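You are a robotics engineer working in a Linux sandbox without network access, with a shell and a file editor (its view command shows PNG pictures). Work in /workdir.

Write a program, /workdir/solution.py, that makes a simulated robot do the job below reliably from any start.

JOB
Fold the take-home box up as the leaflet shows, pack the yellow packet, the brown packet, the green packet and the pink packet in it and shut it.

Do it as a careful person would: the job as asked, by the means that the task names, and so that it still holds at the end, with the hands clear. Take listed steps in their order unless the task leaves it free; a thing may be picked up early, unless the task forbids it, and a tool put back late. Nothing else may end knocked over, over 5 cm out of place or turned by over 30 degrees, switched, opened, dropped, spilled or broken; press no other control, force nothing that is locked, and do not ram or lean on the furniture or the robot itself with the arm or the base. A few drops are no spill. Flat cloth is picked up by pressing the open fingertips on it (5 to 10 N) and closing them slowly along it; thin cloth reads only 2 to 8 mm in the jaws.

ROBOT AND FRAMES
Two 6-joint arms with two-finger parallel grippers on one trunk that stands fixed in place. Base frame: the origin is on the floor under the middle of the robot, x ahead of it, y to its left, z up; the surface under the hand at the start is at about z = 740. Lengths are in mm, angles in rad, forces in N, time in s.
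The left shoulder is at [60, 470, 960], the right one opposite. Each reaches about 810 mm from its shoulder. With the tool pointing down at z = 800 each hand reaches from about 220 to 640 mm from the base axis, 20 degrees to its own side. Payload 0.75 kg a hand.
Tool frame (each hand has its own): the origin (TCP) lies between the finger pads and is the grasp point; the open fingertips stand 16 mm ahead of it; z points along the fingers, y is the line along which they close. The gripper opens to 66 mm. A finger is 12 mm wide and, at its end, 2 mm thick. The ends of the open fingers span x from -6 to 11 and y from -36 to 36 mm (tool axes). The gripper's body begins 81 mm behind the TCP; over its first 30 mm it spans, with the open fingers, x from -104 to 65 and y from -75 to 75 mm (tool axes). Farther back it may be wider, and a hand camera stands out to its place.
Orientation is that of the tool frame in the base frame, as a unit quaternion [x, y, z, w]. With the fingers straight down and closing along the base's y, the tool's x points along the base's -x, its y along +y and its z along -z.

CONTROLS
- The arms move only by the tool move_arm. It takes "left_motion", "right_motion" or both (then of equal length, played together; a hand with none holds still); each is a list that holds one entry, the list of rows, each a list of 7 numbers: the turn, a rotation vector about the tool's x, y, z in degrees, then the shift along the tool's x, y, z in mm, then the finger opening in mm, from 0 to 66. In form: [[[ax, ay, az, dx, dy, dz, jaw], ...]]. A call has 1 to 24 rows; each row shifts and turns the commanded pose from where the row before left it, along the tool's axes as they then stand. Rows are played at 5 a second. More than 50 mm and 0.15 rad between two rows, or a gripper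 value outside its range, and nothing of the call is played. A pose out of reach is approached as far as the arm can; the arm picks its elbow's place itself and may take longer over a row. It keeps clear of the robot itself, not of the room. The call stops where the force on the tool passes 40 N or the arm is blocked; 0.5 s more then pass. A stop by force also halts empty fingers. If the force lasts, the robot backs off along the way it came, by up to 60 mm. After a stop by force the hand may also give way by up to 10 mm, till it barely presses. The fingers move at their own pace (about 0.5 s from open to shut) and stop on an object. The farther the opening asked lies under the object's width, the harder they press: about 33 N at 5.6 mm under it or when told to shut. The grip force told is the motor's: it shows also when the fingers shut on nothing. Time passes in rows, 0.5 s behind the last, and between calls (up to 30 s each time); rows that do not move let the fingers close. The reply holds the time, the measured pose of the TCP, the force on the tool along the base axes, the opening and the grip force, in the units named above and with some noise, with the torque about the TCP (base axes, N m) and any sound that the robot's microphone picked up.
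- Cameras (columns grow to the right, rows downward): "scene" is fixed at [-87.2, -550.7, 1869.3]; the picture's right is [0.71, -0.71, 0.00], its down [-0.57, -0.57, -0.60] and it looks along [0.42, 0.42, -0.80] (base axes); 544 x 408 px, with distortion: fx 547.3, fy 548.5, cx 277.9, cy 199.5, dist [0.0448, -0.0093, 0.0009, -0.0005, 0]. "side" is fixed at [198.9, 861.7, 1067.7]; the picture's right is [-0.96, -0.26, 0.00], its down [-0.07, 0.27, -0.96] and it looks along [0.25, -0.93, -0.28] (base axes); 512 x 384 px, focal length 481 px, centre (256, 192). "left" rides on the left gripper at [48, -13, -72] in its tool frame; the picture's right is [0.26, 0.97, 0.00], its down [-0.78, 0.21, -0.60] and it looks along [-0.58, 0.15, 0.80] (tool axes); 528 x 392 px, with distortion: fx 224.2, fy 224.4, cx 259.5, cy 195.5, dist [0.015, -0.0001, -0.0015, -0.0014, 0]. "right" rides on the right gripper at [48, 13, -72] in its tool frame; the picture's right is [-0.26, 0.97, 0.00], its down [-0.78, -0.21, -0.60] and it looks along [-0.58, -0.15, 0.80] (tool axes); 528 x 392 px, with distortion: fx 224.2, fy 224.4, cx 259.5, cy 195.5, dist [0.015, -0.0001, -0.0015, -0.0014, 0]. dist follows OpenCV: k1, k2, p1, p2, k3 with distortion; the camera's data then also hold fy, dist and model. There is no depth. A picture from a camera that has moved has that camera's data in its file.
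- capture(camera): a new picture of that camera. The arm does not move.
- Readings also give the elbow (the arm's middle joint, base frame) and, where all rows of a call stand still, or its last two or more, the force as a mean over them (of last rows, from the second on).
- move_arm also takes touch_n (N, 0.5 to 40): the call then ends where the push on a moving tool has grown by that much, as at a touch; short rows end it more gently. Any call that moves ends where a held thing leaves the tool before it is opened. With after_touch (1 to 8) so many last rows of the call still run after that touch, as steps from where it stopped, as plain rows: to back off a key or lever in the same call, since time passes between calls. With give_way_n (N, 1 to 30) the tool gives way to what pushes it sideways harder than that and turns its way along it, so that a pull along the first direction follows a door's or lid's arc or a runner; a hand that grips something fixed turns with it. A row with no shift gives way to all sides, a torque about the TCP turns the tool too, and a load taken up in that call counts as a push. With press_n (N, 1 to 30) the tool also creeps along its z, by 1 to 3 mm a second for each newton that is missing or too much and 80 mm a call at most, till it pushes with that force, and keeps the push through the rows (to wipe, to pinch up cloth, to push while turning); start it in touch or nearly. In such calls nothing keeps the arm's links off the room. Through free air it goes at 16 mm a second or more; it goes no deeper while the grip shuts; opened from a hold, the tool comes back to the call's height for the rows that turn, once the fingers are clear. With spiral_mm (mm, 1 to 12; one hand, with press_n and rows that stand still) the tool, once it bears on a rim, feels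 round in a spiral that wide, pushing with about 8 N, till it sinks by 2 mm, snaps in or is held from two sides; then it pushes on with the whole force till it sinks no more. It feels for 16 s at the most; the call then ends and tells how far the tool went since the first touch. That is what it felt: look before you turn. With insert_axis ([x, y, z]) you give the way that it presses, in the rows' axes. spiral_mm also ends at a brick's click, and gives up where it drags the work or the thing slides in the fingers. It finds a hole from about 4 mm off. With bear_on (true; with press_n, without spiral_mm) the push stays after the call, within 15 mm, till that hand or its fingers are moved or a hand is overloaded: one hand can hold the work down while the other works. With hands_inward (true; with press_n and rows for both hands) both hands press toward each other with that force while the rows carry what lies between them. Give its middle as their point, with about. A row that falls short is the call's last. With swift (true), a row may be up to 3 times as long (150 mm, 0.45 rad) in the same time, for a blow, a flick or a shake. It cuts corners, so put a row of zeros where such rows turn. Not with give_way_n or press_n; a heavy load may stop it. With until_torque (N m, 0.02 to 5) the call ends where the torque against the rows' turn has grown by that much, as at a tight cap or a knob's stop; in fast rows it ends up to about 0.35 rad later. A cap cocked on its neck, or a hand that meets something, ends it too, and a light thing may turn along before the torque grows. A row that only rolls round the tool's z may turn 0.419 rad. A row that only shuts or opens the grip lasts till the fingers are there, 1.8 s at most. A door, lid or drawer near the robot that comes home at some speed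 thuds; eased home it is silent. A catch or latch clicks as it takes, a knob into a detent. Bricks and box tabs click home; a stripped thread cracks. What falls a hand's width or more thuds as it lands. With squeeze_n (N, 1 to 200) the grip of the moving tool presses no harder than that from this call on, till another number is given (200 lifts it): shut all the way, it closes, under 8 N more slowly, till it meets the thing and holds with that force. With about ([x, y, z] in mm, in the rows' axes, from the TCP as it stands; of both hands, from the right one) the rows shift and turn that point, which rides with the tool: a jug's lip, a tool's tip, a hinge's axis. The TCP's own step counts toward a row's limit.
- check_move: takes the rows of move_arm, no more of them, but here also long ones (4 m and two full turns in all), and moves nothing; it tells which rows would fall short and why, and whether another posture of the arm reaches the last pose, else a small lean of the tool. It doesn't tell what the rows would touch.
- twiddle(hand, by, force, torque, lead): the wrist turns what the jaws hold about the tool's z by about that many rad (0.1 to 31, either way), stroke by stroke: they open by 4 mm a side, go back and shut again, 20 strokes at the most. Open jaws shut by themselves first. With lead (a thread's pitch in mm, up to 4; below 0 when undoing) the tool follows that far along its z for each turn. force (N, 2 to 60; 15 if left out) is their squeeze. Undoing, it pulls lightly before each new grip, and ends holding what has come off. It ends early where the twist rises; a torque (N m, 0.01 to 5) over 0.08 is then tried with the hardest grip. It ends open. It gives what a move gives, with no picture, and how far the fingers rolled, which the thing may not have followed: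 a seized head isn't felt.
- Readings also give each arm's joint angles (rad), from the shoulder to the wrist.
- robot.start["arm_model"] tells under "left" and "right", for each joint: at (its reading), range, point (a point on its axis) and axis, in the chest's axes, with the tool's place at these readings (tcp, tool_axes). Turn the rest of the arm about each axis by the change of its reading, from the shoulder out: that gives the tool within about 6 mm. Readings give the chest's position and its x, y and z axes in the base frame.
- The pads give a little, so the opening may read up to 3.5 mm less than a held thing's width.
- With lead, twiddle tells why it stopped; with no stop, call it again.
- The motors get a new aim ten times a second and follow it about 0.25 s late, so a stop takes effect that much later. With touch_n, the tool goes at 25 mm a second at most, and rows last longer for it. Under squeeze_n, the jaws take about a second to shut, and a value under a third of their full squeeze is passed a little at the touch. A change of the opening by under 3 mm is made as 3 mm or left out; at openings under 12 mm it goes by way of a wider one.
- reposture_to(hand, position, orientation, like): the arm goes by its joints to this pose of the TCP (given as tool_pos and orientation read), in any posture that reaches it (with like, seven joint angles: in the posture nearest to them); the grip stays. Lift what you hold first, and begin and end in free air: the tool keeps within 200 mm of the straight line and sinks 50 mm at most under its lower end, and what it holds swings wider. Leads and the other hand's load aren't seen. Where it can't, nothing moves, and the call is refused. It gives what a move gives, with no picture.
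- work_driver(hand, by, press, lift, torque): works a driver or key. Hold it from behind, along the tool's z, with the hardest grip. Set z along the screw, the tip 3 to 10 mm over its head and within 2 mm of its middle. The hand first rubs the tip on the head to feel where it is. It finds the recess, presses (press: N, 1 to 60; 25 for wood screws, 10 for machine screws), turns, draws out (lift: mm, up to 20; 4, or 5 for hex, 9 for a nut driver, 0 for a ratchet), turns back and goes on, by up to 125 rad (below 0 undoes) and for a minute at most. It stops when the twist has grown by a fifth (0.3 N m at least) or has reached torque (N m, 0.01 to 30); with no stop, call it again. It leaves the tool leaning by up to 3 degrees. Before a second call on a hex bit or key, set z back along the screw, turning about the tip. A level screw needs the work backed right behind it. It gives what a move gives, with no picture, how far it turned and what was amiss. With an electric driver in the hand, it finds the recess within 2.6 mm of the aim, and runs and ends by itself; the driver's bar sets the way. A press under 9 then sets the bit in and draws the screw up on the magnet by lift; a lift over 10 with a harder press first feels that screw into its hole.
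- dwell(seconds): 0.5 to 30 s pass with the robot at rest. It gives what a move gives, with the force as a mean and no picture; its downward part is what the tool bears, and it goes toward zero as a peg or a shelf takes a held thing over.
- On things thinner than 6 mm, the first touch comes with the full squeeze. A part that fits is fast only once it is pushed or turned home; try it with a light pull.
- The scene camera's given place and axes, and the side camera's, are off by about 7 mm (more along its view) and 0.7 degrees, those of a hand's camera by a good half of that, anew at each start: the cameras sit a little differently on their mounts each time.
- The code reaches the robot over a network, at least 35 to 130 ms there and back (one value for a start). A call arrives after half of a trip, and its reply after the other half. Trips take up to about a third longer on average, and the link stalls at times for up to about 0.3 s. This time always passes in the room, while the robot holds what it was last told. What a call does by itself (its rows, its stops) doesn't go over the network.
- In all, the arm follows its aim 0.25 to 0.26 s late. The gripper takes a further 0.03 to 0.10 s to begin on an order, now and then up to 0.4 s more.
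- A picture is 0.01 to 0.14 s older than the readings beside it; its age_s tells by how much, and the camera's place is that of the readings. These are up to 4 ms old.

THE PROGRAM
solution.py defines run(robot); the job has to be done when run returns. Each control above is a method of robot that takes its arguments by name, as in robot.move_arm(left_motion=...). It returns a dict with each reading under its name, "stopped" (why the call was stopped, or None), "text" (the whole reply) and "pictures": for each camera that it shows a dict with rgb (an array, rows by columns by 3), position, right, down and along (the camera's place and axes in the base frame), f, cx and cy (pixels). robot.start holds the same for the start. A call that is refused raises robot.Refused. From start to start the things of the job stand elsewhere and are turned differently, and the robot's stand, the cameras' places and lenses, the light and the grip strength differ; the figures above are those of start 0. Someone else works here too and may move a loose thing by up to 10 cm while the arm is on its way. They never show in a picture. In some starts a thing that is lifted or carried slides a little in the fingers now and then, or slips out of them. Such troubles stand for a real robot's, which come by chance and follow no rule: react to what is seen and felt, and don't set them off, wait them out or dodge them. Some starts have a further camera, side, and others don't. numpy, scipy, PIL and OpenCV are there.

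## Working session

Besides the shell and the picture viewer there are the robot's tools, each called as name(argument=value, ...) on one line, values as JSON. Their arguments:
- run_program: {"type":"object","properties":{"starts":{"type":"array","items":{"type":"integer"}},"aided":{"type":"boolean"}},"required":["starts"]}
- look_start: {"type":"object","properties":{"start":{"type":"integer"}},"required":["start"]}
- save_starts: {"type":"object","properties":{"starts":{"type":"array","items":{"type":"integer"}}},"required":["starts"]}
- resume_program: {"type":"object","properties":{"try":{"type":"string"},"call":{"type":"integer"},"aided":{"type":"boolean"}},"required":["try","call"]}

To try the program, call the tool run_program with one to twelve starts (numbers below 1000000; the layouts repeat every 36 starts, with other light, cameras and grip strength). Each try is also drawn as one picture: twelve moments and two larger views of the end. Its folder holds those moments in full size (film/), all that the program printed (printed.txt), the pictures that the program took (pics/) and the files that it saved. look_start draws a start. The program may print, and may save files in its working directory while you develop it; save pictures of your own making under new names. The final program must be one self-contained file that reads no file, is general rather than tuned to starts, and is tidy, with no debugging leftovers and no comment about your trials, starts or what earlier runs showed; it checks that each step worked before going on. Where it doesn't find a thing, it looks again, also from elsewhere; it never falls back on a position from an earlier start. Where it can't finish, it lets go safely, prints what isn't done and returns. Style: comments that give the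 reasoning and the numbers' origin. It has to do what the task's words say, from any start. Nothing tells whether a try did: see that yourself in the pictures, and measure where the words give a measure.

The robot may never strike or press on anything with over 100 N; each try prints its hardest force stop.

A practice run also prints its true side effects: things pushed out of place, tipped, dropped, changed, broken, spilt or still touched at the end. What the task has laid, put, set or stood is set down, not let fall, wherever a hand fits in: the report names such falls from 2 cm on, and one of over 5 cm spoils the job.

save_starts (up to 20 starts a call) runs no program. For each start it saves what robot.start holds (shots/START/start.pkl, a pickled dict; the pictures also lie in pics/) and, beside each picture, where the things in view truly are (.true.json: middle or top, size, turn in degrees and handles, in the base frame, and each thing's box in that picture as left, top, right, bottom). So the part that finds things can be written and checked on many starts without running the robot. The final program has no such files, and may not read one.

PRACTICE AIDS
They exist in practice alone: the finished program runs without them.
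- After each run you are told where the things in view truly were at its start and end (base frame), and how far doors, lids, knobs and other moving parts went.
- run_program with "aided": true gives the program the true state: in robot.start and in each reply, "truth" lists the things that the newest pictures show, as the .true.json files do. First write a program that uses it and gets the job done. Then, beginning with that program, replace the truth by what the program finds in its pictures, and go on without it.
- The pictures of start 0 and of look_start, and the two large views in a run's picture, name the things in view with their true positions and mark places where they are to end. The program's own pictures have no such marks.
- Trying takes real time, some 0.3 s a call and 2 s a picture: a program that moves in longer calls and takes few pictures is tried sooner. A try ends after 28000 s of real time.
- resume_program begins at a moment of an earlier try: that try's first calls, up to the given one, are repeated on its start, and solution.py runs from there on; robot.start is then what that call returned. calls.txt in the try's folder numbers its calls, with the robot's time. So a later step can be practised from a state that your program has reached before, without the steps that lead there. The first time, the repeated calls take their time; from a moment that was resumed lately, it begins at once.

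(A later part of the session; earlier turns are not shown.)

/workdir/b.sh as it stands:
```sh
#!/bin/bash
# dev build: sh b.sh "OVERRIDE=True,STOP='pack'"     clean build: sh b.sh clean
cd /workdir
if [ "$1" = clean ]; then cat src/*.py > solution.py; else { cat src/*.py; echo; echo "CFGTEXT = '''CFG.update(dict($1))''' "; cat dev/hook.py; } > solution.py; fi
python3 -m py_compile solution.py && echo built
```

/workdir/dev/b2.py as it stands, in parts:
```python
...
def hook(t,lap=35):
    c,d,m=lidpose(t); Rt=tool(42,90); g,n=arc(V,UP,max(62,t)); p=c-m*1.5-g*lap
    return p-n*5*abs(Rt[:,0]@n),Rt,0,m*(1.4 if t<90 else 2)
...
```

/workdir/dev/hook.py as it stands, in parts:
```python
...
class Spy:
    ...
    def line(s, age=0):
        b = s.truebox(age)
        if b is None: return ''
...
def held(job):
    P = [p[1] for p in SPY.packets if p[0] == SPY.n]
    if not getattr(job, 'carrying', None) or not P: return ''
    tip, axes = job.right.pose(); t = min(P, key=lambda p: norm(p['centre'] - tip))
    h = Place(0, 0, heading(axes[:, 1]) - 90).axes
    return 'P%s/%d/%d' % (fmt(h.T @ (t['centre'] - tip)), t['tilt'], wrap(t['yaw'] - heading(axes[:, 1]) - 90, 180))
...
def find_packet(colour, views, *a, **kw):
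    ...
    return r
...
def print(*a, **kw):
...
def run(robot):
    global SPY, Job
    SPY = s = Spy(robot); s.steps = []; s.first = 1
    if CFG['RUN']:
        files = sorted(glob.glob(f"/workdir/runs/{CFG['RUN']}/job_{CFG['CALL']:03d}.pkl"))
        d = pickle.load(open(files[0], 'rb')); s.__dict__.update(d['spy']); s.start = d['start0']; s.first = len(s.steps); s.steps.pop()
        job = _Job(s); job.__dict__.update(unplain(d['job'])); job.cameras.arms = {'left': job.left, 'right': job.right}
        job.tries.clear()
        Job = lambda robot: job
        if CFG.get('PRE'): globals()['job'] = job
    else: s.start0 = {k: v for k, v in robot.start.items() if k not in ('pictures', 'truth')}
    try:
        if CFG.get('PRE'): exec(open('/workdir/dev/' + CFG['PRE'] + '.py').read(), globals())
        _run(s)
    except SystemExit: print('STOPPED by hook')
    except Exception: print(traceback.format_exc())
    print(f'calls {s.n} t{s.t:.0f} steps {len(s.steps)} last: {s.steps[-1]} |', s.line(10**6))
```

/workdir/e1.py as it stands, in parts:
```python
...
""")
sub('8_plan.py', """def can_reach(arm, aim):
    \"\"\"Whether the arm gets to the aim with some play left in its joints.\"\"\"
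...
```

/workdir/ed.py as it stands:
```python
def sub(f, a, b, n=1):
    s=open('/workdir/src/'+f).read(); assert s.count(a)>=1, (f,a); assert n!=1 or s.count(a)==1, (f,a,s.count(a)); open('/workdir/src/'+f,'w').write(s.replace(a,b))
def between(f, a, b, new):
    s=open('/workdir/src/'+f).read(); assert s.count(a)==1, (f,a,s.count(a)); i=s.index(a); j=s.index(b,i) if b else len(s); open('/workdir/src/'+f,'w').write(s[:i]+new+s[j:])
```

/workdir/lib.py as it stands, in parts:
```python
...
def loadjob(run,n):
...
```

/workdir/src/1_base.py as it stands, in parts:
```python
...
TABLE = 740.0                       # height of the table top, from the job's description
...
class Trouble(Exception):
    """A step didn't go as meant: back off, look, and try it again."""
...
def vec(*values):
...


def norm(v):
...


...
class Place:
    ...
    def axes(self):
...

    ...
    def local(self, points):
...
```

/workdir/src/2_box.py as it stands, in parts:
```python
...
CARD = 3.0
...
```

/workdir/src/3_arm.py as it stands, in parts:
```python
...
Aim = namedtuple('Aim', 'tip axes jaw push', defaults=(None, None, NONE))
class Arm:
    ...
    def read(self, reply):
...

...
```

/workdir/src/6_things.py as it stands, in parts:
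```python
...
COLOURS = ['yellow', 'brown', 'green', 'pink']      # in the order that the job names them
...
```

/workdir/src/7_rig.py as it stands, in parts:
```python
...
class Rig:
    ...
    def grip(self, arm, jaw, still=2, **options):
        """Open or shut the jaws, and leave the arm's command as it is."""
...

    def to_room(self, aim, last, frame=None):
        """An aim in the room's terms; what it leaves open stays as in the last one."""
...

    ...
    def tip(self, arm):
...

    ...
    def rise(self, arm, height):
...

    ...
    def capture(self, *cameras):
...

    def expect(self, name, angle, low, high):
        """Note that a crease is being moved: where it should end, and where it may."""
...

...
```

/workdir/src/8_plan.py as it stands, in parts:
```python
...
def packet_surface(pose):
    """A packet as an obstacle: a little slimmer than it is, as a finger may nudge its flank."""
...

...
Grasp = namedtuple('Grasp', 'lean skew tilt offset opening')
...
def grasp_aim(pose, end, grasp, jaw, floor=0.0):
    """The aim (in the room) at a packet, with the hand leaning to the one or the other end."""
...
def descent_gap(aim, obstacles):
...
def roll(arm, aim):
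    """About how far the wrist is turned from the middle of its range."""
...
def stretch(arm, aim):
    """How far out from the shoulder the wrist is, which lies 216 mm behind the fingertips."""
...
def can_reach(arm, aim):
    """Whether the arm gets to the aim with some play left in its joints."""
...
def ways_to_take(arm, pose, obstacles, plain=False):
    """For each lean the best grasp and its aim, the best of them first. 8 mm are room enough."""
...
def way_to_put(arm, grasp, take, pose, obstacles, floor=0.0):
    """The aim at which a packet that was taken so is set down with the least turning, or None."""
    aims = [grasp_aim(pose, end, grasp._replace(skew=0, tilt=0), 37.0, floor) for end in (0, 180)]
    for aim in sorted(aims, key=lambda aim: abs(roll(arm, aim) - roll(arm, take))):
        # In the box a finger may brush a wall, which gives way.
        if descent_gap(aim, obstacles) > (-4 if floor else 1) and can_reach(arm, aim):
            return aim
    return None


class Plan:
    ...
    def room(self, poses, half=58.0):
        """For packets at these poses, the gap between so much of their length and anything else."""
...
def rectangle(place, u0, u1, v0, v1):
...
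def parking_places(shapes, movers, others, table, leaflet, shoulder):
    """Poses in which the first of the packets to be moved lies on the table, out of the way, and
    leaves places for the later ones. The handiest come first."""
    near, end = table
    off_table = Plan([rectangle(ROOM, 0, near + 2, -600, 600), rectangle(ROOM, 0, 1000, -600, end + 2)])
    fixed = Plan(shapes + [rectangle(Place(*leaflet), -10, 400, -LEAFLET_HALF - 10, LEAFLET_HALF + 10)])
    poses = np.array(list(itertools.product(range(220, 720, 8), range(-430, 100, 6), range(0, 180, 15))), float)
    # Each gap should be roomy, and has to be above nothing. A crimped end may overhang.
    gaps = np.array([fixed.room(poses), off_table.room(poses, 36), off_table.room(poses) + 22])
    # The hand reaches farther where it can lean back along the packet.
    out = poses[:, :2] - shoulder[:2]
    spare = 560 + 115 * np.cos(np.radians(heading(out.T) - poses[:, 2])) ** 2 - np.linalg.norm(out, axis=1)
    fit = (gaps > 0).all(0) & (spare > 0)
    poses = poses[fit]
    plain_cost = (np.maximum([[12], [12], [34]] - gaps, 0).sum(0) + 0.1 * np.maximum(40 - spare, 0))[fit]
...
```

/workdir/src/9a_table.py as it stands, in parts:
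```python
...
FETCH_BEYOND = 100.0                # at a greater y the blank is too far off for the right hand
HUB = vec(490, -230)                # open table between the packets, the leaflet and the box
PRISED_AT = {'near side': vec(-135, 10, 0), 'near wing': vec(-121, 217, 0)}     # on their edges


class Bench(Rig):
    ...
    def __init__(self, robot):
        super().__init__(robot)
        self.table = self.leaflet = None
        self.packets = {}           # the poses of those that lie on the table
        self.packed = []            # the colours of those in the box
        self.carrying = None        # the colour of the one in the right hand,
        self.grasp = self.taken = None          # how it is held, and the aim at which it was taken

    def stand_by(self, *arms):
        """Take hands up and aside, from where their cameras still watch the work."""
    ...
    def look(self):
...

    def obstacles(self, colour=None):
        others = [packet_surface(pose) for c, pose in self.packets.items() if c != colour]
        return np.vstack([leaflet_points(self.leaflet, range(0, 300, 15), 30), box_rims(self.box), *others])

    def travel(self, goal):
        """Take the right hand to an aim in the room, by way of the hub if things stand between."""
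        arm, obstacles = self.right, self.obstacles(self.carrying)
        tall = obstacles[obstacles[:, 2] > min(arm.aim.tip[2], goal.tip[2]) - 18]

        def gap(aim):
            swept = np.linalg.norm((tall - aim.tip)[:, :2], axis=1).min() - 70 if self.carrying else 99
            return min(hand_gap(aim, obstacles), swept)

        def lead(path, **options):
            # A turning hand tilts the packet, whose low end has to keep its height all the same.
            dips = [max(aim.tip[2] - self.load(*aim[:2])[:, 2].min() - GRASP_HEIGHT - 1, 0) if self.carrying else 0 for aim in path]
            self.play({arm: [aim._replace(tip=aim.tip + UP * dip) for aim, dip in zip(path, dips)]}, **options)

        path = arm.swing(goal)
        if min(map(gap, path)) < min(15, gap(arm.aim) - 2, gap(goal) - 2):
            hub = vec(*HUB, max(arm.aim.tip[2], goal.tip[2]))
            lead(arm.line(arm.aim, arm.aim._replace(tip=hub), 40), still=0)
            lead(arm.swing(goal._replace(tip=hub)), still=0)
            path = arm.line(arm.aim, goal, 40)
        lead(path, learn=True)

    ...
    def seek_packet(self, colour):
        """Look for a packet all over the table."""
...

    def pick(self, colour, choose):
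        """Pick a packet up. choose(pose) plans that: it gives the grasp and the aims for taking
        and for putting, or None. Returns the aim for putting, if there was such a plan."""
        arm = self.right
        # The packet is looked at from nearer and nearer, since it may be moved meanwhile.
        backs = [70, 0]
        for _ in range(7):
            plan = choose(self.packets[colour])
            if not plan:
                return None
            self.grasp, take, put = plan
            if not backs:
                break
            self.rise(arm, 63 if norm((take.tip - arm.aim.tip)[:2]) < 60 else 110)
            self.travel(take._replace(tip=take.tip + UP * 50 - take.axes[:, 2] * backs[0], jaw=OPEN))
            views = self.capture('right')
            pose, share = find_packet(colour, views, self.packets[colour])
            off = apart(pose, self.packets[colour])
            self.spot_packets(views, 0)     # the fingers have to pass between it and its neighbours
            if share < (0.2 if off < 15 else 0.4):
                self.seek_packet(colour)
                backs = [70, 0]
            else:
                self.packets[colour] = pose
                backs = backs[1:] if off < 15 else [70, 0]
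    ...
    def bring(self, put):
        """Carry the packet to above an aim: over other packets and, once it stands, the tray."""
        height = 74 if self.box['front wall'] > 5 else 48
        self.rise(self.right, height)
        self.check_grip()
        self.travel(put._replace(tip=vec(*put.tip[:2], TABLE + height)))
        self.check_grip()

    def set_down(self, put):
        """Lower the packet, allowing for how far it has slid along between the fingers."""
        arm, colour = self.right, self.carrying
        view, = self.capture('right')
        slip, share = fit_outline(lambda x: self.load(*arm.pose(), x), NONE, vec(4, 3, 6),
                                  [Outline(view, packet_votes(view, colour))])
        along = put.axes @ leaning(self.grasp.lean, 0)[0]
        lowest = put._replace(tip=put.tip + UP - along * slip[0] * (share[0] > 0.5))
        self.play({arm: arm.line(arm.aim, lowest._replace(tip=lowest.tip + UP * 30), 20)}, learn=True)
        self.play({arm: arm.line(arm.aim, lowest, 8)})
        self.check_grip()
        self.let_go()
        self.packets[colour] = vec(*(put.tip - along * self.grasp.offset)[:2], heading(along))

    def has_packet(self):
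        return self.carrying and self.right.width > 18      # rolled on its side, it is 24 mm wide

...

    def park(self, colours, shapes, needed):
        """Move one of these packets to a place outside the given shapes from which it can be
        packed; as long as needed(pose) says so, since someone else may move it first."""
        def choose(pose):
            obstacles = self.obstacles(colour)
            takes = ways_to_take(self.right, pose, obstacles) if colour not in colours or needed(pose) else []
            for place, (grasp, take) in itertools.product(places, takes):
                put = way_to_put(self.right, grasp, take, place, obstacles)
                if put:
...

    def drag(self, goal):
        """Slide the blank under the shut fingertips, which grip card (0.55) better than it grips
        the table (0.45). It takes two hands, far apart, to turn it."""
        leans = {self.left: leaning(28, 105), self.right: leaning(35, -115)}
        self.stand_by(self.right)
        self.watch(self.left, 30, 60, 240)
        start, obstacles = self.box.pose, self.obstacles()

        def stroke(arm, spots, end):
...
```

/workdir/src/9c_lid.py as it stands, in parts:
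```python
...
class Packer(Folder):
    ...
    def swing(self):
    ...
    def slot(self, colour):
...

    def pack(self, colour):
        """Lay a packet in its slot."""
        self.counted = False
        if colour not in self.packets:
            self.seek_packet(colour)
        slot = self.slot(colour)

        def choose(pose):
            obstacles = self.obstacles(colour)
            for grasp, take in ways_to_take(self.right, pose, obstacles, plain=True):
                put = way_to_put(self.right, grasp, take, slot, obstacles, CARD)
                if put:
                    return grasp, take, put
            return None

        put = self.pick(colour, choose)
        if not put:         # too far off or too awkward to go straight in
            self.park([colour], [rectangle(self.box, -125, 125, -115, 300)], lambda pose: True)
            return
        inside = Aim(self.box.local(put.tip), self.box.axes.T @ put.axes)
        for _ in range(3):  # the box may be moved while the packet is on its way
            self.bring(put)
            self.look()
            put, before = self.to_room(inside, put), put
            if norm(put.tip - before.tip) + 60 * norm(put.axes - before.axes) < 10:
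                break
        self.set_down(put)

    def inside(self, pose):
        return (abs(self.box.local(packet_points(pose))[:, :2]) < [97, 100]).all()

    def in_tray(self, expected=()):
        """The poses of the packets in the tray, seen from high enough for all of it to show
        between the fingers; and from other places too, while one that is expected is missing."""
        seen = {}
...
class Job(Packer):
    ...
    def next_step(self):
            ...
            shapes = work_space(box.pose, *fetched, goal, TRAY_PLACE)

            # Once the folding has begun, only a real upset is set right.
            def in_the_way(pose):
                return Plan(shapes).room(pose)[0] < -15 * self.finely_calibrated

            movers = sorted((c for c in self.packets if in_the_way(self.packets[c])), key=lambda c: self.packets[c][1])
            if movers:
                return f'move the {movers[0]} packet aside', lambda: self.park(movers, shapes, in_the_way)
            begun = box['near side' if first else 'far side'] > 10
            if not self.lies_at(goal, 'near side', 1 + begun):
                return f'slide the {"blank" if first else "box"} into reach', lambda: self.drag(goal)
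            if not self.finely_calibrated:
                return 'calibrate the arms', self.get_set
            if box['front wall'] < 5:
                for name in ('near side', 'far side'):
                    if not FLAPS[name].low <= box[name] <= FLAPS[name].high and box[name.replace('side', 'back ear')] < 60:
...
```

```bash
cd /workdir && cp -r src src_076 && cat > e.py <<'EOF'
from ed import sub, between
f='9a_table.py'
sub(f, """HUB = vec(490, -230)                # open table between the packets, the leaflet and the box
""", """HUB = vec(490, -230)                # open table between the packets, the leaflet and the box
ABOVE_LID = 200.0                   # fingertips this high clear the open lid's wings with a packet
""")
sub(f, """        self.carrying = None        # the colour of the one in the right hand,
""", """        self.picker = self.right    # the left arm only fetches what lies beyond the right one
        self.carrying = None        # the colour of the packet in the hand,
""")
between(f, "    def travel(self, goal):", "        tall = obstacles", '''    def travel(self, goal):
        """Take the picking hand to an aim in the room. If things stand between, the right hand
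        goes round by the hub, and the left one, which comes from behind the lid, over the top."""
        arm, obstacles = self.picker, self.obstacles(self.carrying)
''')
sub(f, """            hub = vec(*HUB, max(arm.aim.tip[2], goal.tip[2]))
            lead(arm.line(arm.aim, arm.aim._replace(tip=hub), 40), still=0)
            lead(arm.swing(goal._replace(tip=hub)), still=0)
""", """            level = max(arm.aim.tip[2], goal.tip[2])
            first, second = (vec(*HUB, level) if arm is self.right else vec(*aim.tip[:2], max(level, TABLE + ABOVE_LID))
                             for aim in (arm.aim, goal))
            lead(arm.line(arm.aim, arm.aim._replace(tip=first), 40), still=0)
            lead(arm.swing(goal._replace(tip=second)), still=0)
""")
sub(f, """    def pick(self, colour, choose):""", """    def pick(self, arm, colour, choose):""")
sub(f, """        arm = self.right
        # The packet is looked at from nearer""", """        self.picker = arm
        # The packet is looked at from nearer""")
sub(f, """            if not backs:
                break
            self.rise(arm, 63""", """            if not backs:
                break
            if arm is self.left:
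                self.stand_by(self.right)
            self.rise(arm, 63""")
sub(f, """            views = self.capture('right')
            pose, share = find_packet(colour, views, self.packets[colour])""", """            views = self.capture(arm.name)
            pose, share = find_packet(colour, views, self.packets[colour])""")
sub(f, "        self.rise(self.right, height)\n", "        self.rise(self.picker, height)\n")
sub(f, """        arm, colour = self.right, self.carrying
        view, = self.capture('right')""", """        arm, colour = self.picker, self.carrying
        view, = self.capture(arm.name)""")
sub(f, "self.carrying and self.right.width > 18      #", "self.carrying and self.picker.width > 18     #")
sub(f, """        arm = self.right
        self.grip(arm, arm.width + 7, still=3, squeeze_n=200)
        self.carrying = None
        self.rise(arm, 80)
""", """        arm = self.picker
        self.grip(arm, arm.width + 7, still=3, squeeze_n=200)
        self.carrying = None
        self.rise(arm, 80 if arm is self.right else ABOVE_LID)
""")
between(f, "    def park(self, colours, shapes, needed):", "    def drag(self", '''    def park(self, arm, colours, shapes, needed):
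        """Move one of these packets to a place outside the given shapes from which it can be
        packed; as long as needed(pose) says so, since someone else may move it first. False if
        this arm has no way to."""
        def choose(pose):
            obstacles = self.obstacles(colour)
            takes = ways_to_take(arm, pose, obstacles) if colour not in colours or needed(pose) else []
            for place, (grasp, take) in itertools.product(places, takes):
                put = way_to_put(arm, grasp, take, place, obstacles)
                if put:
                    return grasp, take, put
            return None

        if not any(ways_to_take(arm, self.packets[c], self.obstacles(*COLOURS)) for c in colours):
            return False
        # On a tight table it may take another order, or another packet has to make room first.
        # Failing that, any one that can be moved is.
        orders = [colours[k:] + colours[:k] for k in range(len(colours))]
        orders += [[c, *colours] for c in self.packets if c not in colours] + [[c] for c in colours]
        for order in orders:
            colour = order[0]
            places = parking_places(shapes, [self.packets[c] for c in order],
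                                    [pose for c, pose in self.packets.items() if c not in order],
                                    self.table, self.leaflet, arm.pivot[0])
            if choose(self.packets[colour]):
                break
        else:
            return False
        self.stand_by(self.left)
        put = self.pick(arm, colour, choose)
        if put:
            self.bring(put)
            self.set_down(put)
        return True

    def clear_away(self, colours, shapes, needed):
        if not any(self.park(arm, colours, shapes, needed) for arm in (self.right, self.left)):
            raise Trouble(f'no way to move the {colours[0]} packet aside')

''')
sub(f, """    def obstacles(self, colour=None):
        others = [packet_surface(pose) for c, pose in self.packets.items() if c != colour]
""", """    def obstacles(self, *but):
        others = [packet_surface(pose) for colour, pose in self.packets.items() if colour not in but]
""")
f='8_plan.py'
sub(f, "range(-430, 100, 6)", "range(-430, 200, 6)")
f='9c_lid.py'
between(f, "    def pack(self, colour):", "    def inside(self", '''    def pack(self, colour):
        """Lay a packet in its slot or, if it lies too far off or too awkwardly, handier first."""
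        self.counted = False
        if colour not in self.packets:
            self.seek_packet(colour)
        around = [rectangle(self.box, -125, 125, -115, 300)]
        if not any(self.lay_in(arm, colour) or self.park(arm, [colour], around, lambda pose: True)
                   for arm in (self.right, self.left)):
            raise Trouble(f'the {colour} packet lies out of reach')

    def lay_in(self, arm, colour):
        """Take a packet straight to its slot. False if this arm has no way to."""
        def choose(pose):
            obstacles = self.obstacles(colour)
            for grasp, take in ways_to_take(arm, pose, obstacles, plain=True):
                put = way_to_put(arm, grasp, take, self.slot(colour), obstacles, CARD)
                if put:
                    return grasp, take, put
            return None

        put = self.pick(arm, colour, choose)
        if not put:
            return False
        inside = Aim(self.box.local(put.tip), self.box.axes.T @ put.axes)
        for _ in range(3):  # the box may be moved while the packet is on its way
            self.bring(put)
            self.look()
            put, before = self.to_room(inside, put), put
            if norm(put.tip - before.tip) + 60 * norm(put.axes - before.axes) < 10:
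                break
        self.set_down(put)
        return True

''')
sub(f, "lambda: self.park(movers, shapes, in_the_way)", "lambda: self.clear_away(movers, shapes, in_the_way)")
EOF
python3 e.py && sed -i 's/tip, axes = job.right.pose(); t = min/tip, axes = getattr(job, "picker", job.right).pose(); t = min/' dev/hook.py && python3 - <<'EOF'
import re
s=open('/workdir/dev/hook.py').read()
s=s.replace("        job.tries.clear()\n","        job.tries.clear(); job.picker = getattr(job, job.picker.name)\n")
open('/workdir/dev/hook.py','w').write(s)
EOF
cat lib.py | head -50
```

```text
import glob,pickle,json,time,sys,os
os.environ['OPENBLAS_NUM_THREADS']='1'
for _f in sorted(glob.glob('/workdir/src/*.py')): exec(compile(open(_f).read(),_f,'exec'))
from truthutil import things,boxpose
np.set_printoptions(suppress=True,precision=2,linewidth=200)
def shot(s): return pickle.load(open(f'/workdir/shots/{s}/start.pkl','rb'))
def rgbof(view):
    L=(view.tone+view.white)@np.linalg.inv(np.float32([[1,-0.5,1/3],[0,1,1/3],[-1,-0.5,1/3]]))
    return np.clip(np.exp(L)-6,0,255).astype(np.uint8)
def draw(box,view,z=2,crop=None,label=''):
    im=rgbof(view); im[...,2]=np.where(view.clear<.5,np.maximum(im[...,2],110),im[...,2]); im=cv2.resize(im,None,fx=z,fy=z,interpolation=cv2.INTER_CUBIC)
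    if box is not None:
        e=visible_edges(box,view); o,b=edge_offsets(view,e,1.0)
        for p,k in zip(e.pixels,b): cv2.circle(im,tuple(((p+.5)*z).round().astype(int).tolist()),1,(0,255,0) if k>.5 else (255,255,0) if k>.2 else (255,0,0),-1)
    if crop:
        c=np.clip(((view.pixels(box.world(vec(0,60,0))))*z).astype(int)-np.array(crop)//2,0,np.array(im.shape[1::-1])-crop); im=im[c[1]:c[1]+crop[1],c[0]:c[0]+crop[0]]
    im=np.ascontiguousarray(im if view.camera=='scene' else im[::-1,::-1]); cv2.putText(im,label,(3,14),0,.5,(255,0,0),2); return im
def show(ims,cols,f='/workdir/v/m.png'):
    h=max(i.shape[0] for i in ims); w=max(i.shape[1] for i in ims); W=np.zeros((h*((len(ims)+cols-1)//cols),w*cols,3),np.uint8)
    for k,i in enumerate(ims): W[h*(k//cols):][:i.shape[0],w*(k%cols):][:,:i.shape[1]]=i
    cv2.imwrite(f,W[...,::-1])
from PIL import Image
def short(n): return ''.join(w[0] for w in n.split()) + ('g' if 'wing' in n else 'l' if n == 'flap' else '')
def mkbox(pose,angles): b=Box(*pose); b.angles=np.array(angles,float); return b
import functools
@functools.cache
def picmap(run):
    calls=[int(l.split()[0]) for l in open(f'/workdir/runs/{run}/calls.txt') if l.split()[-1]=='capture']
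    pics=sorted((f[:-4] for f in glob.glob(f'/workdir/runs/{run}/pics/*.png') if '/000_' not in f),key=lambda f:int(f.split('/')[-1].split('_')[0]))
    return dict(zip(calls[::-1],pics[::-1]))
def mkview(run,r):
    f=picmap(run)[r['call']]; assert f.endswith(r['camera'])
    p=json.load(open(f+'.json')); p['rgb']=np.array(Image.open(f+'.png').convert('RGB'))
    v=View(r['camera'],p); v.balance(r['white']-v.white); v.position,v.axes,v.told=r['position'],r['axes'],r['told']; return v
def loadlook(run,n):
    d=pickle.load(open(f'/workdir/runs/{run}/look_{n:03d}.pkl','rb'))
    d['V']=[mkview(run,r) for r in d['views']]; d['P']=mkbox(*d['prior']); d['G']=mkbox(*d['got'])
    if d['truth']: d['T']=mkbox(*d['truth'][:2]); d['T'].fresh=d['truth'][2]
    return d
def cmp(b,T): return ' '.join(f'{short(k)}={b[k]:.0f}'+(('' if abs(b[k]-T[k])<2.5 else f'({T[k]:.0f})'+'*'*int(abs(b[k]-T[k])>7)) if k in T.fresh else '?') for k in NAMES if abs(b[k])>=1 or abs(T[k])>=2)
def unplain(x):
    if type(x) is dict and '__c' in x:
        o = object.__new__(globals()[x['__c']]); o.__dict__.update({k: unplain(v) for k, v in x.items() if k != '__c'}); return o
    if type(x) is dict and '__t' in x: return globals()[x['__t']](*[unplain(v) for v in x['v']])
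    if type(x) in (list, tuple): return type(x)(unplain(v) for v in x)
    if type(x) is dict: return {k: unplain(v) for k, v in x.items()}
    return x
def loadjob(run,n):
    d=pickle.load(open(f'/workdir/runs/{run}/job_{n:03d}.pkl','rb')); job=object.__new__(Job); job.__dict__.update(unplain(d['job'])); job.cameras.arms={'left':job.left,'right':job.right}; return job
```

```bash
cd /workdir && cat > t34.py <<'EOF'
from lib import *
job=loadjob('076_start117',502); job.picker=job.right
print(job.box.pose, job.box.angles.round(), job.packets, job.packed)
job.leaflet=vec(800,300,0)
def direct(arm,colour,pose):
    ob=job.obstacles(*COLOURS)
    for grasp,take in ways_to_take(arm,pose,ob,plain=True):
        put=way_to_put(arm,grasp,take,job.slot(colour),ob,CARD)
        if put: return grasp,take,put
for c in COLOURS:
    ob=job.obstacles(*COLOURS)
    for lean in (10,20,30,38):
        out=[]
        for end in (0,180):
            aim=grasp_aim(job.slot(c),end,Grasp(lean,0,0,0,54),37.,CARD)
            out.append((round(descent_gap(aim,ob),1), round(stretch(job.left,aim)), can_reach(job.left,aim)))
        print(c,lean,out)
r=direct(job.left,'brown',job.packets['brown']); print(r and r[0])
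for y in range(160,-241,-50):
    line=f'{y:5d} '
    for x in range(540,781,40):
        s=''
        for yaw in (0,45,90,135):
            p=vec(x,y,yaw); ob=job.obstacles(*COLOURS)
            s+='R' if direct(job.right,'brown',p) else 'r' if ways_to_take(job.right,p,ob) else 'L' if direct(job.left,'brown',p) else 'l' if ways_to_take(job.left,p,ob) else '.'
        line+=s+' '
    print(line,flush=True)
EOF
time python3 t34.py
```

```text
[389.64 -78.26  -0.4 ] [ 0. 90. 90. 86. 90. 90. 86. 90. 84. 95. 46. -3. 90. 94. 56.] {'brown': array([564.24,  80.64, 100.54]), 'green': array([ 400.4 , -231.9 ,   14.57]), 'pink': array([ 543.12, -271.91,  162.48])} ['yellow']
yellow 10 [(np.float64(-0.8), 637, False), (np.float64(-0.8), 698, False)]
yellow 20 [(np.float64(-3.1), 609, False), (np.float64(-3.3), 728, False)]
yellow 30 [(np.float64(-5.5), 583, np.True_), (np.float64(-5.5), 757, False)]
yellow 38 [(np.float64(-8.9), 565, np.True_), (np.float64(-8.9), 779, False)]
brown 10 [(np.float64(34.2), 615, False), (np.float64(34.2), 678, False)]
brown 20 [(np.float64(29.5), 585, np.True_), (np.float64(29.3), 709, False)]
brown 30 [(np.float64(16.9), 558, np.True_), (np.float64(22.5), 739, False)]
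brown 38 [(np.float64(8.1), 539, np.True_), (np.float64(9.1), 761, False)]
green 10 [(np.float64(34.2), 594, np.True_), (np.float64(34.2), 659, False)]
green 20 [(np.float64(29.5), 563, np.True_), (np.float64(29.3), 691, False)]
green 30 [(np.float64(16.8), 535, np.True_), (np.float64(22.5), 721, False)]
green 38 [(np.float64(8.0), 515, np.True_), (np.float64(9.1), 744, False)]
pink 10 [(np.float64(-0.8), 574, np.True_), (np.float64(-0.8), 641, False)]
pink 20 [(np.float64(-3.1), 543, np.True_), (np.float64(-3.3), 674, False)]
pink 30 [(np.float64(-5.5), 514, np.True_), (np.float64(-5.5), 706, False)]
pink 38 [(np.float64(-8.9), 493, np.True_), (np.float64(-8.9), 729, False)]
Grasp(lean=38, skew=-12, tilt=0, offset=0, opening=54)
  160 lLLL LlLL LlLL LlLL LllL l..l .... 
  110 lLLl .lLL ..LL L.lL l.ll .... .... 
   60 .ll. .lLL ..LL l.ll .... .... .... 
   10 rrr. rRrL rrrl ...l .... .... .... 
  -40 RRRr RRRr rRr. .rr. .... .... .... 
  -90 RRRR RRRR RRRr RRr. rr.. .... .... 
 -140 RRRR RRRR RRRR RRRr rRr. .r.. .... 
 -190 RRRR RRRR RRRR RRRR RRrr rr.. .... 
 -240 RRRR RRRR RRRR RRRR RRrR Rrrr r... 
real	2m0.859s
user	2m0.560s
sys	0m0.076s
```

```bash
cd /workdir && cat > e.py <<'EOF'
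from ed import sub, between
f='8_plan.py'
sub(f, """    for aim in sorted(aims, key=lambda aim: abs(roll(arm, aim) - roll(arm, take))):
        # In the box a finger may brush a wall, which gives way.
        if descent_gap(aim, obstacles) > (-4 if floor else 1) and can_reach(arm, aim):
""", """    # In the box a finger may brush a wall, which gives way. The left hand has to lean more there.
    least = {'right': -4, 'left': -6}[arm.name] if floor else 1
    for aim in sorted(aims, key=lambda aim: abs(roll(arm, aim) - roll(arm, take))):
        if descent_gap(aim, obstacles) > least and can_reach(arm, aim):
""")
EOF
python3 e.py && sh b.sh "RUN='076_start117',CALL=502,MAX=3"
```

```text
built
```

resume_program(try="076_start117", call=502, aided=true)

```text
start 117: the program ran to its end; ended at 1050 s after 123 calls; force stops 0; side effects: none; picture: runs/080_start117/film.png
truly, at the start (base frame, mm): take-home box middle [374.0, 64.0, 741.0], turned 9.0 degrees; packet middle [311.0, -146.0, 754.0], turned -93.0 degrees; take-home box inside top [374.0, 65.0, 743.0], turned 9.0 degrees; packet middle [568.0, -7.0, 752.0], turned -79.0 degrees; packet middle [409.0, -226.0, 752.0], turned -79.0 degrees; packet middle [551.0, -269.0, 752.0], turned -17.0 degrees; take-home box left side middle [263.0, 45.0, 741.0], turned to 0.0 degrees (shut 90.0, open 0.0); take-home box front wall middle [392.0, -43.0, 741.0], turned to -0.0 degrees (shut 90.0, open 0.0); take-home box wall top middle [396.0, -68.0, 741.0], turned to 0.0 degrees (shut 90.0, open 0.0); take-home box left front ear middle [281.0, -64.0, 741.0], turned to -0.0 degrees (shut 90.0, open 0.0); take-home box back wall middle [357.0, 171.0, 741.0], turned to 0.0 degrees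 (shut 90.0, open 0.0); take-home box right side middle [486.0, 82.0, 741.0], turned to -0.0 degrees (shut 90.0, open 0.0); take-home box inner wall middle [400.0, -92.0, 741.0], turned to 0.0 degrees (shut 90.0, open 0.0); take-home box left back ear middle [246.0, 151.0, 741.0], turned to 0.0 degrees (shut 90.0, open 0.0); take-home box right front ear middle [504.0, -27.0, 741.0], turned to -0.0 degrees (shut 90.0, open 0.0); take-home box right back ear middle [468.0, 188.0, 741.0], turned to 0.0 degrees (shut 90.0, open 0.0)
truly, at the end (base frame, mm): take-home box middle [393.0, -83.0, 741.0], turned -3.0 degrees; packet middle [456.0, -80.0, 755.0], turned -91.0 degrees; take-home box inside top [393.0, -82.0, 743.0], turned -3.0 degrees; packet middle [424.0, -75.0, 755.0], turned -92.0 degrees; packet middle [363.0, -78.0, 755.0], turned -96.0 degrees; packet middle [333.0, -79.0, 755.0], turned -96.0 degrees; take-home box wall top middle [389.0, -167.0, 785.0], turned to 84.5 degrees (shut 90.0, open 0.0); take-home box front wall middle [389.0, -170.0, 763.0], turned to 89.3 degrees (shut 90.0, open 0.0); take-home box right front ear middle [453.0, -170.0, 763.0], turned to 89.6 degrees (shut 90.0, open 0.0); take-home box inner wall middle [389.0, -163.0, 764.0], turned to 94.6 degrees (shut 90.0, open 0.0); take-home box lid flap middle [389.0, -158.0, 761.0], turned to 84.4 degrees (shut 90.0, open 0.0); take-home box left front ear middle [325.0, -163.0, 763.0], turned to 89.5 degrees (shut 90.0, open 0.0); take-home box lid middle [394.0, -76.0, 781.0], turned to 95.1 degrees (shut 90.0, open 0.0); take-home box right side middle [485.0, -88.0, 763.0], turned to 90.4 degrees (shut 90.0, open 0.0); take-home box right lid wing middle [480.0, -83.0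, 765.0], turned to 91.8 degrees (shut 90.0, open 0.0); take-home box left side middle [302.0, -79.0, 763.0], turned to 89.6 degrees (shut 90.0, open 0.0)
truly, parts that move: take-home box left side turns from 90 (shut) to 0 (open) degrees: 0 at the start, 0 to 157.5 on the way, 89.6 at the end; take-home box front wall turns from 90 (shut) to 0 (open) degrees: -0 at the start, -0.1 to 90.7 on the way, 89.3 at the end; take-home box wall top turns from 90 (shut) to 0 (open) degrees: 0 at the start, 0 to 98.3 on the way, 84.5 at the end; take-home box left front ear turns from 90 (shut) to 0 (open) degrees: -0 at the start, -67.9 to 149.3 on the way, 89.5 at the end; take-home box back wall turns from 90 (shut) to 0 (open) degrees: 0 at the start, -0.8 to 90.6 on the way, 87.2 at the end; take-home box right side turns from 90 (shut) to 0 (open) degrees: -0 at the start, -0 to 160.5 on the way, 90.4 at the end; take-home box inner wall turns from 90 (shut) to 0 (open) degrees: 0 at the start, 0 to 109.2 on the way, 94.6 at the end; take-home box left back ear turns from 90 (shut) to 0 (open) degrees: 0 at the start, -67.9 to 150.3 on the way, 89.5 at the end
The box is folded, packed and shut.
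calls 625 t1050 steps 44 last: None | T[393 -83 -3] ns=90 nfe=90 nbe=90 fs=90 ffe=90 fbe=89 fw=89 wt=84 iw=95 bw=87 l=95 nwg=88 fwg=92 fl=84
```

```bash
cd /workdir && python3 lg.py 080_start117 502 545 | grep -v PACKET | cut -c1-230
```

```text
STEP call 502 t858 pack the brown packet 
503 t861 stand_by:1383  T[394 -75 0] nfe=90 fs=90 ffe=90 fw=89 wt=84 iw=95 bw=39 l=6 nwg=89 fwg=92 fl=56 
504 t862 travel:1493    
505 t864 travel:1494    
506 t866 travel:1496 L[175 202 121]d[1 -1 6]F[2 -1 2]w66  fbe=86 
508 t868 travel:1496 L[171 157 59]d[-1 -3 0]F[-6 4 2]w66   
510 t870 travel:1496 L[174 157 41]d[1 -2 2]F[-3 1 1]w59   
511 t872 pick:1546 L[174 158 11]d[1 -1 2]F[-7 3 2]w59   
512 t875 pick:1548 L[176 158 11]d[3 -2 2]F[-7 3 2]w30   
513 t877 bring:1556 L[174 159 73]d[1 0 -1]F[0 0 -3]w30   P[9 -4 2]/0/3
514 t878 travel:1493 L[172 160 200]d[-1 0 0]F[0 1 -2]w30   P[8 -4 2]/0/3
515 t880 travel:1494   nbe=85 P[7 -6 3]/1/3
516 t882 travel:1496 L[19 6 74]d[0 1 0]F[1 -1 2]w30  ns=89 P[6 -5 4]/0/3
  LOOK 519 q=0.54 [389.4 -77.8 -0.5] err[-4.6 -2.8 -0.5] ns=90 nfe=90 nbe=87 fs=90 ffe=90 fbe=86 fw=90 wt=84 iw=95 bw=46(40) nwg=90? fwg=94? fl=55?
521 t884 set_down:1569 L[20 1 44]d[1 -2 1]F[-5 5 1]w30  bw=36 P[6 -4 3]/0/3
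522 t885 set_down:1570 L[19 2 14]d[0 0 1]F[-3 5 2]w30  bw=24 P[7 -4 3]/1/2
  SLIP 522 Grasp(lean=38, skew=-12, tilt=0, offset=0, opening=54)
523 t887 let_go:1585 L[19 2 14]d[0 0 1]F[1 0 0]w37   P[7 -4 1]/0/2
524 t890 let_go:1587 L[17 3 198]d[-2 0 -2]F[0 0 -2]w37  bw=27 
STEP call 524 t890 look into the tray 
525 t892 hover:1390   l=4 
526 t895 hover:1390 R[1 -38 198]d[1 -1 1]F[-4 -3 0]w63   
  LOOK 529 q=0.42 [389.6 -78.3 -0.3] err[-4.4 -3.3 -0.3] bw=46(27)*
STEP call 529 t895 pack the green packet 
530 t900 travel:1496 R[24 -150 128]d[0 0 0]F[-4 -2 0]w63   
532 t902 travel:1496 R[12 -152 60]d[-2 2 1]F[0 1 2]w63   
534 t904 travel:1496 R[12 -150 37]d[-1 3 -2]F[-1 -1 1]w54   
535 t906 pick:1546 R[12 -149 12]d[-2 4 3]F[1 0 1]w54   
536 t909 pick:1548 R[11 -150 10]d[-2 3 1]F[0 -1 4]w29   
537 t910 bring:1556 R[12 -150 75]d[-2 2 1]F[0 -1 -4]w29   P[7 2 2]/0/0
538 t914 travel:1496 R[-20 5 75]d[-1 0 1]F[-4 -6 0]w29   P[4 -4 2]/1/0
  LOOK 541 q=0.39 [389.1 -77.6 -0.4] err[-4.9 -2.6 -0.4] bw=45(27)* l=-4?
543 t916 set_down:1569 R[-21 5 41]d[-2 0 -2]F[-1 -2 1]w29   P[3 -5 2]/0/0
544 t918 set_down:1570 R[-21 5 13]d[-2 0 0]F[-1 -1 4]w29   P[3 -5 2]/0/0
  SLIP 544 Grasp(lean=10, skew=0, tilt=0, offset=0, opening=54)
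545 t919 let_go:1585 R[-21 5 11]d[-2 0 -2]F[-1 -2 0]w36   P[3 -5 4]/0/0
```

View /workdir/runs/080_start117/film.png

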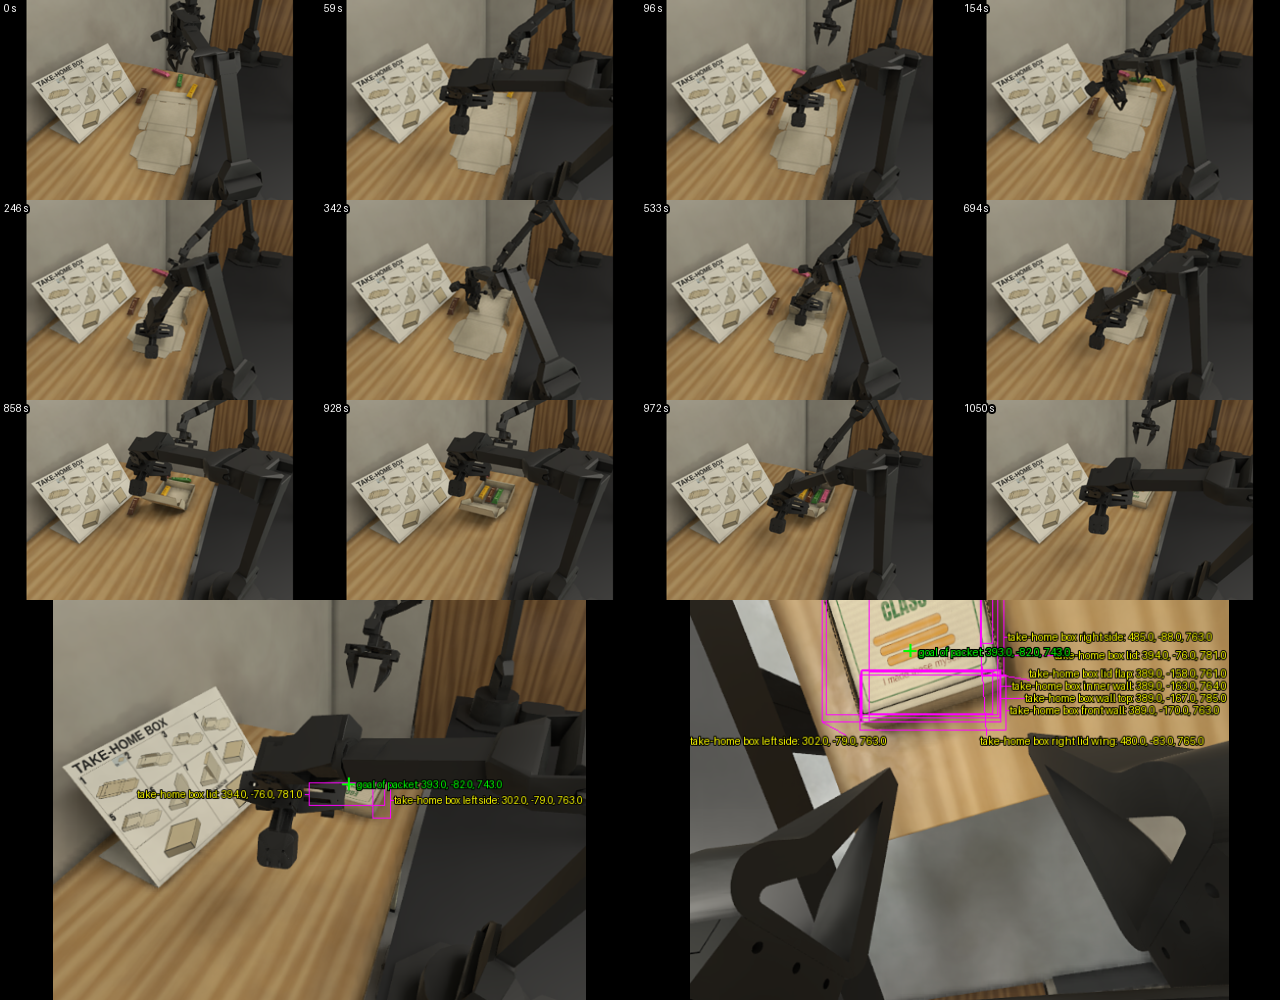

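```bash
cd /workdir && cat > e.py <<'EOF'
from ed import sub, between
f='9c_lid.py'
sub(f, """        self.set_down(put)
        return True

    def inside""", """        self.set_down(put)
        if arm is self.left:        # its camera mount may have nudged the lid back
            self.expect('back wall', self.box['back wall'], 0, 52)
        return True

    def inside""")
EOF
python3 e.py && sh b.sh "MAX=8"
```

```text
built
```

run_program(starts=[120,121,122,123,124,125,126,127,128,129,130,131], aided=true)

```text
start 120: the program ran to its end; ended at 437 s after 268 calls; force stops 0; side effects: take home box is still touched; picture: runs/081_start120/film.png
truly, at the start (base frame, mm): take-home box middle [405.0, 101.0, 742.0], turned -4.0 degrees; packet middle [300.0, -185.0, 752.0], turned -100.0 degrees; take-home box inside top [405.0, 103.0, 743.0], turned -4.0 degrees; packet middle [456.0, -198.0, 752.0], turned 90.0 degrees; packet middle [550.0, -82.0, 752.0], turned 70.0 degrees; packet middle [643.0, -242.0, 752.0], turned -49.0 degrees; take-home box left side middle [292.0, 108.0, 742.0], turned to -0.0 degrees (shut 90.0, open 0.0); take-home box left back ear middle [299.0, 216.0, 742.0], turned to 0.0 degrees (shut 90.0, open 0.0); take-home box left front ear middle [285.0, -2.0, 742.0], turned to -0.0 degrees (shut 90.0, open 0.0); take-home box back wall middle [412.0, 209.0, 742.0], turned to -0.1 degrees (shut 90.0, open 0.0); take-home box front wall middle [398.0, -7.0, 742.0], turned to -0.0 degrees (shut 90.0, open 0.0); take-home box wall top middle [397.0, -32.0, 742.0], turned to 0.0 degrees (shut 90.0, open 0.0); take-home box inner wall middle [395.0, -56.0, 742.0], turned to 0.0 degrees (shut 90.0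, open 0.0); take-home box right side middle [518.0, 94.0, 742.0], turned to -0.0 degrees (shut 90.0, open 0.0); take-home box right back ear middle [524.0, 202.0, 742.0], turned to 0.0 degrees (shut 90.0, open 0.0); take-home box right front ear middle [511.0, -16.0, 742.0], turned to -0.0 degrees (shut 90.0, open 0.0)
truly, at the end (base frame, mm): take-home box middle [373.0, 2.0, 741.0], turned 0.0 degrees; packet middle [282.0, -213.0, 752.0], turned -30.0 degrees; take-home box inside top [373.0, 4.0, 743.0], turned 0.0 degrees; packet middle [460.0, -236.0, 752.0], turned -1.0 degrees; packet middle [578.0, -138.0, 752.0], turned 44.0 degrees; packet middle [643.0, -242.0, 752.0], turned -49.0 degrees; take-home box back wall middle [373.0, 111.0, 741.0], turned to 0.1 degrees (shut 90.0, open 0.0); take-home box right back ear middle [442.0, 88.0, 764.0], turned to 84.5 degrees (shut 90.0, open 0.0); take-home box left back ear middle [305.0, 88.0, 764.0], turned to 85.3 degrees (shut 90.0, open 0.0); take-home box right side middle [466.0, 2.0, 763.0], turned to 86.7 degrees (shut 90.0, open 0.0); take-home box left side middle [281.0, 2.0, 763.0], turned to 87.6 degrees (shut 90.0, open 0.0); take-home box inner wall middle [373.0, -155.0, 742.0], turned to 0.0 degrees (shut 90.0, open 0.0); take-home box wall top middle [373.0, -131.0, 742.0], turned to 0.4 degrees (shut 90.0, open 0.0); take-home box front wall middle [373.0, -106.0, 742.0], turned to 0.4 degrees (shut 90.0, open 0.0); take-home box left front ear middle [308.0, -83.0, 764.0], turned to 85.2 degrees (shut 90.0, open 0.0); take-home box right front ear middle [439.0, -83.0, 764.0], turned to 84.4 degrees (shut 90.0, open 0.0)
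truly, parts that move: take-home box left side turns from 90 (shut) to 0 (open) degrees: -0 at the start, -0 to 159.1 on the way, 87.6 at the end; take-home box left back ear turns from 90 (shut) to 0 (open) degrees: 0 at the start, -73.2 to 150.5 on the way, 85.3 at the end; take-home box left front ear turns from 90 (shut) to 0 (open) degrees: -0 at the start, -73.2 to 150.2 on the way, 85.2 at the end; take-home box back wall turns from 90 (shut) to 0 (open) degrees: -0.1 at the start, -0.7 to 0.2 on the way, 0.1 at the end; take-home box front wall turns from 90 (shut) to 0 (open) degrees: -0 at the start, -0.1 to 0.5 on the way, 0.4 at the end; take-home box wall top turns from 90 (shut) to 0 (open) degrees: 0 at the start, 0 to 0.5 on the way, 0.4 at the end; take-home box inner wall turns from 90 (shut) to 0 (open) degrees: 0 at the start, 0 to 0 on the way, 0 at the end; take-home box right side turns from 90 (shut) to 0 (open) degrees: -0 at the start, -0 to 160.7 on the way, 86.7 at the end
Traceback (most recent call last):
  File "solution.py", line 2526, in run
    _run(s)
    ~~~~^^^
  File "solution.py", line 2349, in run
    job.work()
    ~~~~~~~~^^
  File "solution.py", line 2338, in work
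    action()
    ~~~~~~^^
  File "solution.py", line 1912, in fold_front
    self.prise(right, left, Hinge(PANELS['wall top'].crease, -V, 46.6), across(8, 8), 9, 3.5, 52)
    ~~~~~~~~~~^^^^^^^^^^^^^^^^^^^^^^^^^^^^^^^^^^^^^^^^^^^^^^^^^^^^^^^^^^^^^^^^^^^^^^^^^^^^^^^^^^^
TypeError: Folder.prise() takes 6 positional arguments but 8 were given

calls 268 t437 steps 17 last: fold the front wall | T[373 2 0] ns=88 nfe=85 nbe=85 fs=87 ffe=84 fbe=84

start 121: the program ran to its end; ended at 460 s after 284 calls; force stops 0; side effects: take home box is still touched; picture: runs/081_start121/film.png
truly, at the start (base frame, mm): take-home box middle [482.0, 165.0, 741.0], turned 11.0 degrees; packet middle [328.0, -241.0, 752.0], turned -99.0 degrees; take-home box inside top [481.0, 167.0, 743.0], turned 11.0 degrees; packet middle [393.0, -147.0, 752.0], turned -96.0 degrees; packet middle [477.0, -147.0, 752.0], turned -84.0 degrees; packet middle [565.0, -108.0, 752.0], turned 103.0 degrees; take-home box left side middle [370.0, 144.0, 741.0], turned to 0.0 degrees (shut 90.0, open 0.0); take-home box left back ear middle [351.0, 250.0, 741.0], turned to 0.0 degrees (shut 90.0, open 0.0); take-home box left front ear middle [391.0, 36.0, 741.0], turned to -0.0 degrees (shut 90.0, open 0.0); take-home box back wall middle [461.0, 271.0, 741.0], turned to -0.0 degrees (shut 90.0, open 0.0); take-home box front wall middle [502.0, 59.0, 741.0], turned to -0.0 degrees (shut 90.0, open 0.0); take-home box wall top middle [507.0, 34.0, 741.0], turned to -0.0 degrees (shut 90.0, open 0.0); take-home box left lid wing middle [340.0, 356.0, 741.0], turned to 0.0 degrees (shut 90.0, open 0.0); take-home box inner wall middle [511.0, 10.0, 741.0], turned to 0.0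 degrees (shut 90.0, open 0.0); take-home box lid middle [442.0, 373.0, 741.0], turned to 0.0 degrees (shut 90.0, open 0.0); take-home box right side middle [593.0, 186.0, 741.0], turned to 0.0 degrees (shut 90.0, open 0.0)
truly, at the end (base frame, mm): take-home box middle [381.0, 4.0, 741.0], turned 2.0 degrees; packet middle [332.0, -240.0, 752.0], turned -44.0 degrees; take-home box inside top [381.0, 6.0, 743.0], turned 2.0 degrees; packet middle [445.0, -258.0, 752.0], turned -31.0 degrees; packet middle [519.0, -231.0, 752.0], turned -31.0 degrees; packet middle [589.0, -132.0, 752.0], turned 46.0 degrees; take-home box back wall middle [377.0, 112.0, 741.0], turned to 0.1 degrees (shut 90.0, open 0.0); take-home box left back ear middle [310.0, 87.0, 764.0], turned to 85.6 degrees (shut 90.0, open 0.0); take-home box right back ear middle [446.0, 92.0, 764.0], turned to 84.0 degrees (shut 90.0, open 0.0); take-home box left side middle [289.0, 1.0, 763.0], turned to 88.2 degrees (shut 90.0, open 0.0); take-home box right side middle [474.0, 8.0, 763.0], turned to 87.0 degrees (shut 90.0, open 0.0); take-home box inner wall middle [387.0, -153.0, 743.0], turned to 0.0 degrees (shut 90.0, open 0.0); take-home box wall top middle [386.0, -129.0, 742.0], turned to 0.3 degrees (shut 90.0, open 0.0); take-home box front wall middle [386.0, -104.0, 742.0], turned to 0.8 degrees (shut 90.0, open 0.0); take-home box left front ear middle [320.0, -84.0, 764.0], turned to 85.3 degrees (shut 90.0, open 0.0); take-home box right front ear middle [450.0, -79.0, 764.0], turned to 85.2 degrees (shut 90.0, open 0.0)
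truly, parts that move: take-home box left side turns from 90 (shut) to 0 (open) degrees: 0 at the start, 0 to 158.7 on the way, 88.2 at the end; take-home box left back ear turns from 90 (shut) to 0 (open) degrees: 0 at the start, -71.9 to 151 on the way, 85.6 at the end; take-home box left front ear turns from 90 (shut) to 0 (open) degrees: -0 at the start, -71.9 to 150.1 on the way, 85.3 at the end; take-home box back wall turns from 90 (shut) to 0 (open) degrees: -0 at the start, -1.2 to 0.2 on the way, 0.1 at the end; take-home box front wall turns from 90 (shut) to 0 (open) degrees: -0 at the start, -0 to 1.3 on the way, 0.8 at the end; take-home box wall top turns from 90 (shut) to 0 (open) degrees: -0 at the start, -0 to 0.4 on the way, 0.3 at the end; take-home box left lid wing turns from 90 (shut) to 0 (open) degrees: 0 at the start, 0 to 0.3 on the way, 0.2 at the end; take-home box inner wall turns from 90 (shut) to 0 (open) degrees: 0 at the start, 0 to 0 on the way, 0 at the end
Traceback (most recent call last):
  File "solution.py", line 2526, in run
    _run(s)
    ~~~~^^^
  File "solution.py", line 2349, in run
    job.work()
    ~~~~~~~~^^
  File "solution.py", line 2338, in work
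    action()
    ~~~~~~^^
  File "solution.py", line 1912, in fold_front
    self.prise(right, left, Hinge(PANELS['wall top'].crease, -V, 46.6), across(8, 8), 9, 3.5, 52)
    ~~~~~~~~~~^^^^^^^^^^^^^^^^^^^^^^^^^^^^^^^^^^^^^^^^^^^^^^^^^^^^^^^^^^^^^^^^^^^^^^^^^^^^^^^^^^^
TypeError: Folder.prise() takes 6 positional arguments but 8 were given

calls 284 t460 steps 18 last: fold the front wall | T[381 4 2] ns=88 nfe=85 nbe=86 fs=87 ffe=85 fbe=84

start 122: the program ran to its end; ended at 444 s after 256 calls; force stops 0; side effects: take home box is still touched; picture: runs/081_start122/film.png
truly, at the start (base frame, mm): take-home box middle [355.0, 68.0, 741.0], turned -26.0 degrees; packet middle [273.0, -223.0, 752.0], turned -85.0 degrees; take-home box inside top [356.0, 70.0, 743.0], turned -26.0 degrees; packet middle [368.0, -226.0, 752.0], turned -82.0 degrees; packet middle [598.0, -240.0, 752.0], turned 81.0 degrees; packet middle [483.0, -278.0, 752.0], turned 0.0 degrees; take-home box front wall middle [308.0, -30.0, 741.0], turned to -0.0 degrees (shut 90.0, open 0.0); take-home box wall top middle [298.0, -52.0, 741.0], turned to -0.0 degrees (shut 90.0, open 0.0); take-home box right side middle [457.0, 19.0, 741.0], turned to 0.0 degrees (shut 90.0, open 0.0); take-home box inner wall middle [287.0, -74.0, 741.0], turned to 0.0 degrees (shut 90.0, open 0.0); take-home box right front ear middle [409.0, -80.0, 741.0], turned to -0.0 degrees (shut 90.0, open 0.0); take-home box left side middle [253.0, 117.0, 741.0], turned to 0.0 degrees (shut 90.0, open 0.0); take-home box back wall middle [402.0, 166.0, 741.0], turned to -0.0 degrees (shut 90.0, open 0.0); take-home box left front ear middle [205.0, 17.0, 741.0], turned to -0.0 degrees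 (shut 90.0, open 0.0); take-home box right back ear middle [503.0, 117.0, 741.0], turned to 0.0 degrees (shut 90.0, open 0.0); take-home box left back ear middle [299.0, 214.0, 741.0], turned to 0.0 degrees (shut 90.0, open 0.0)
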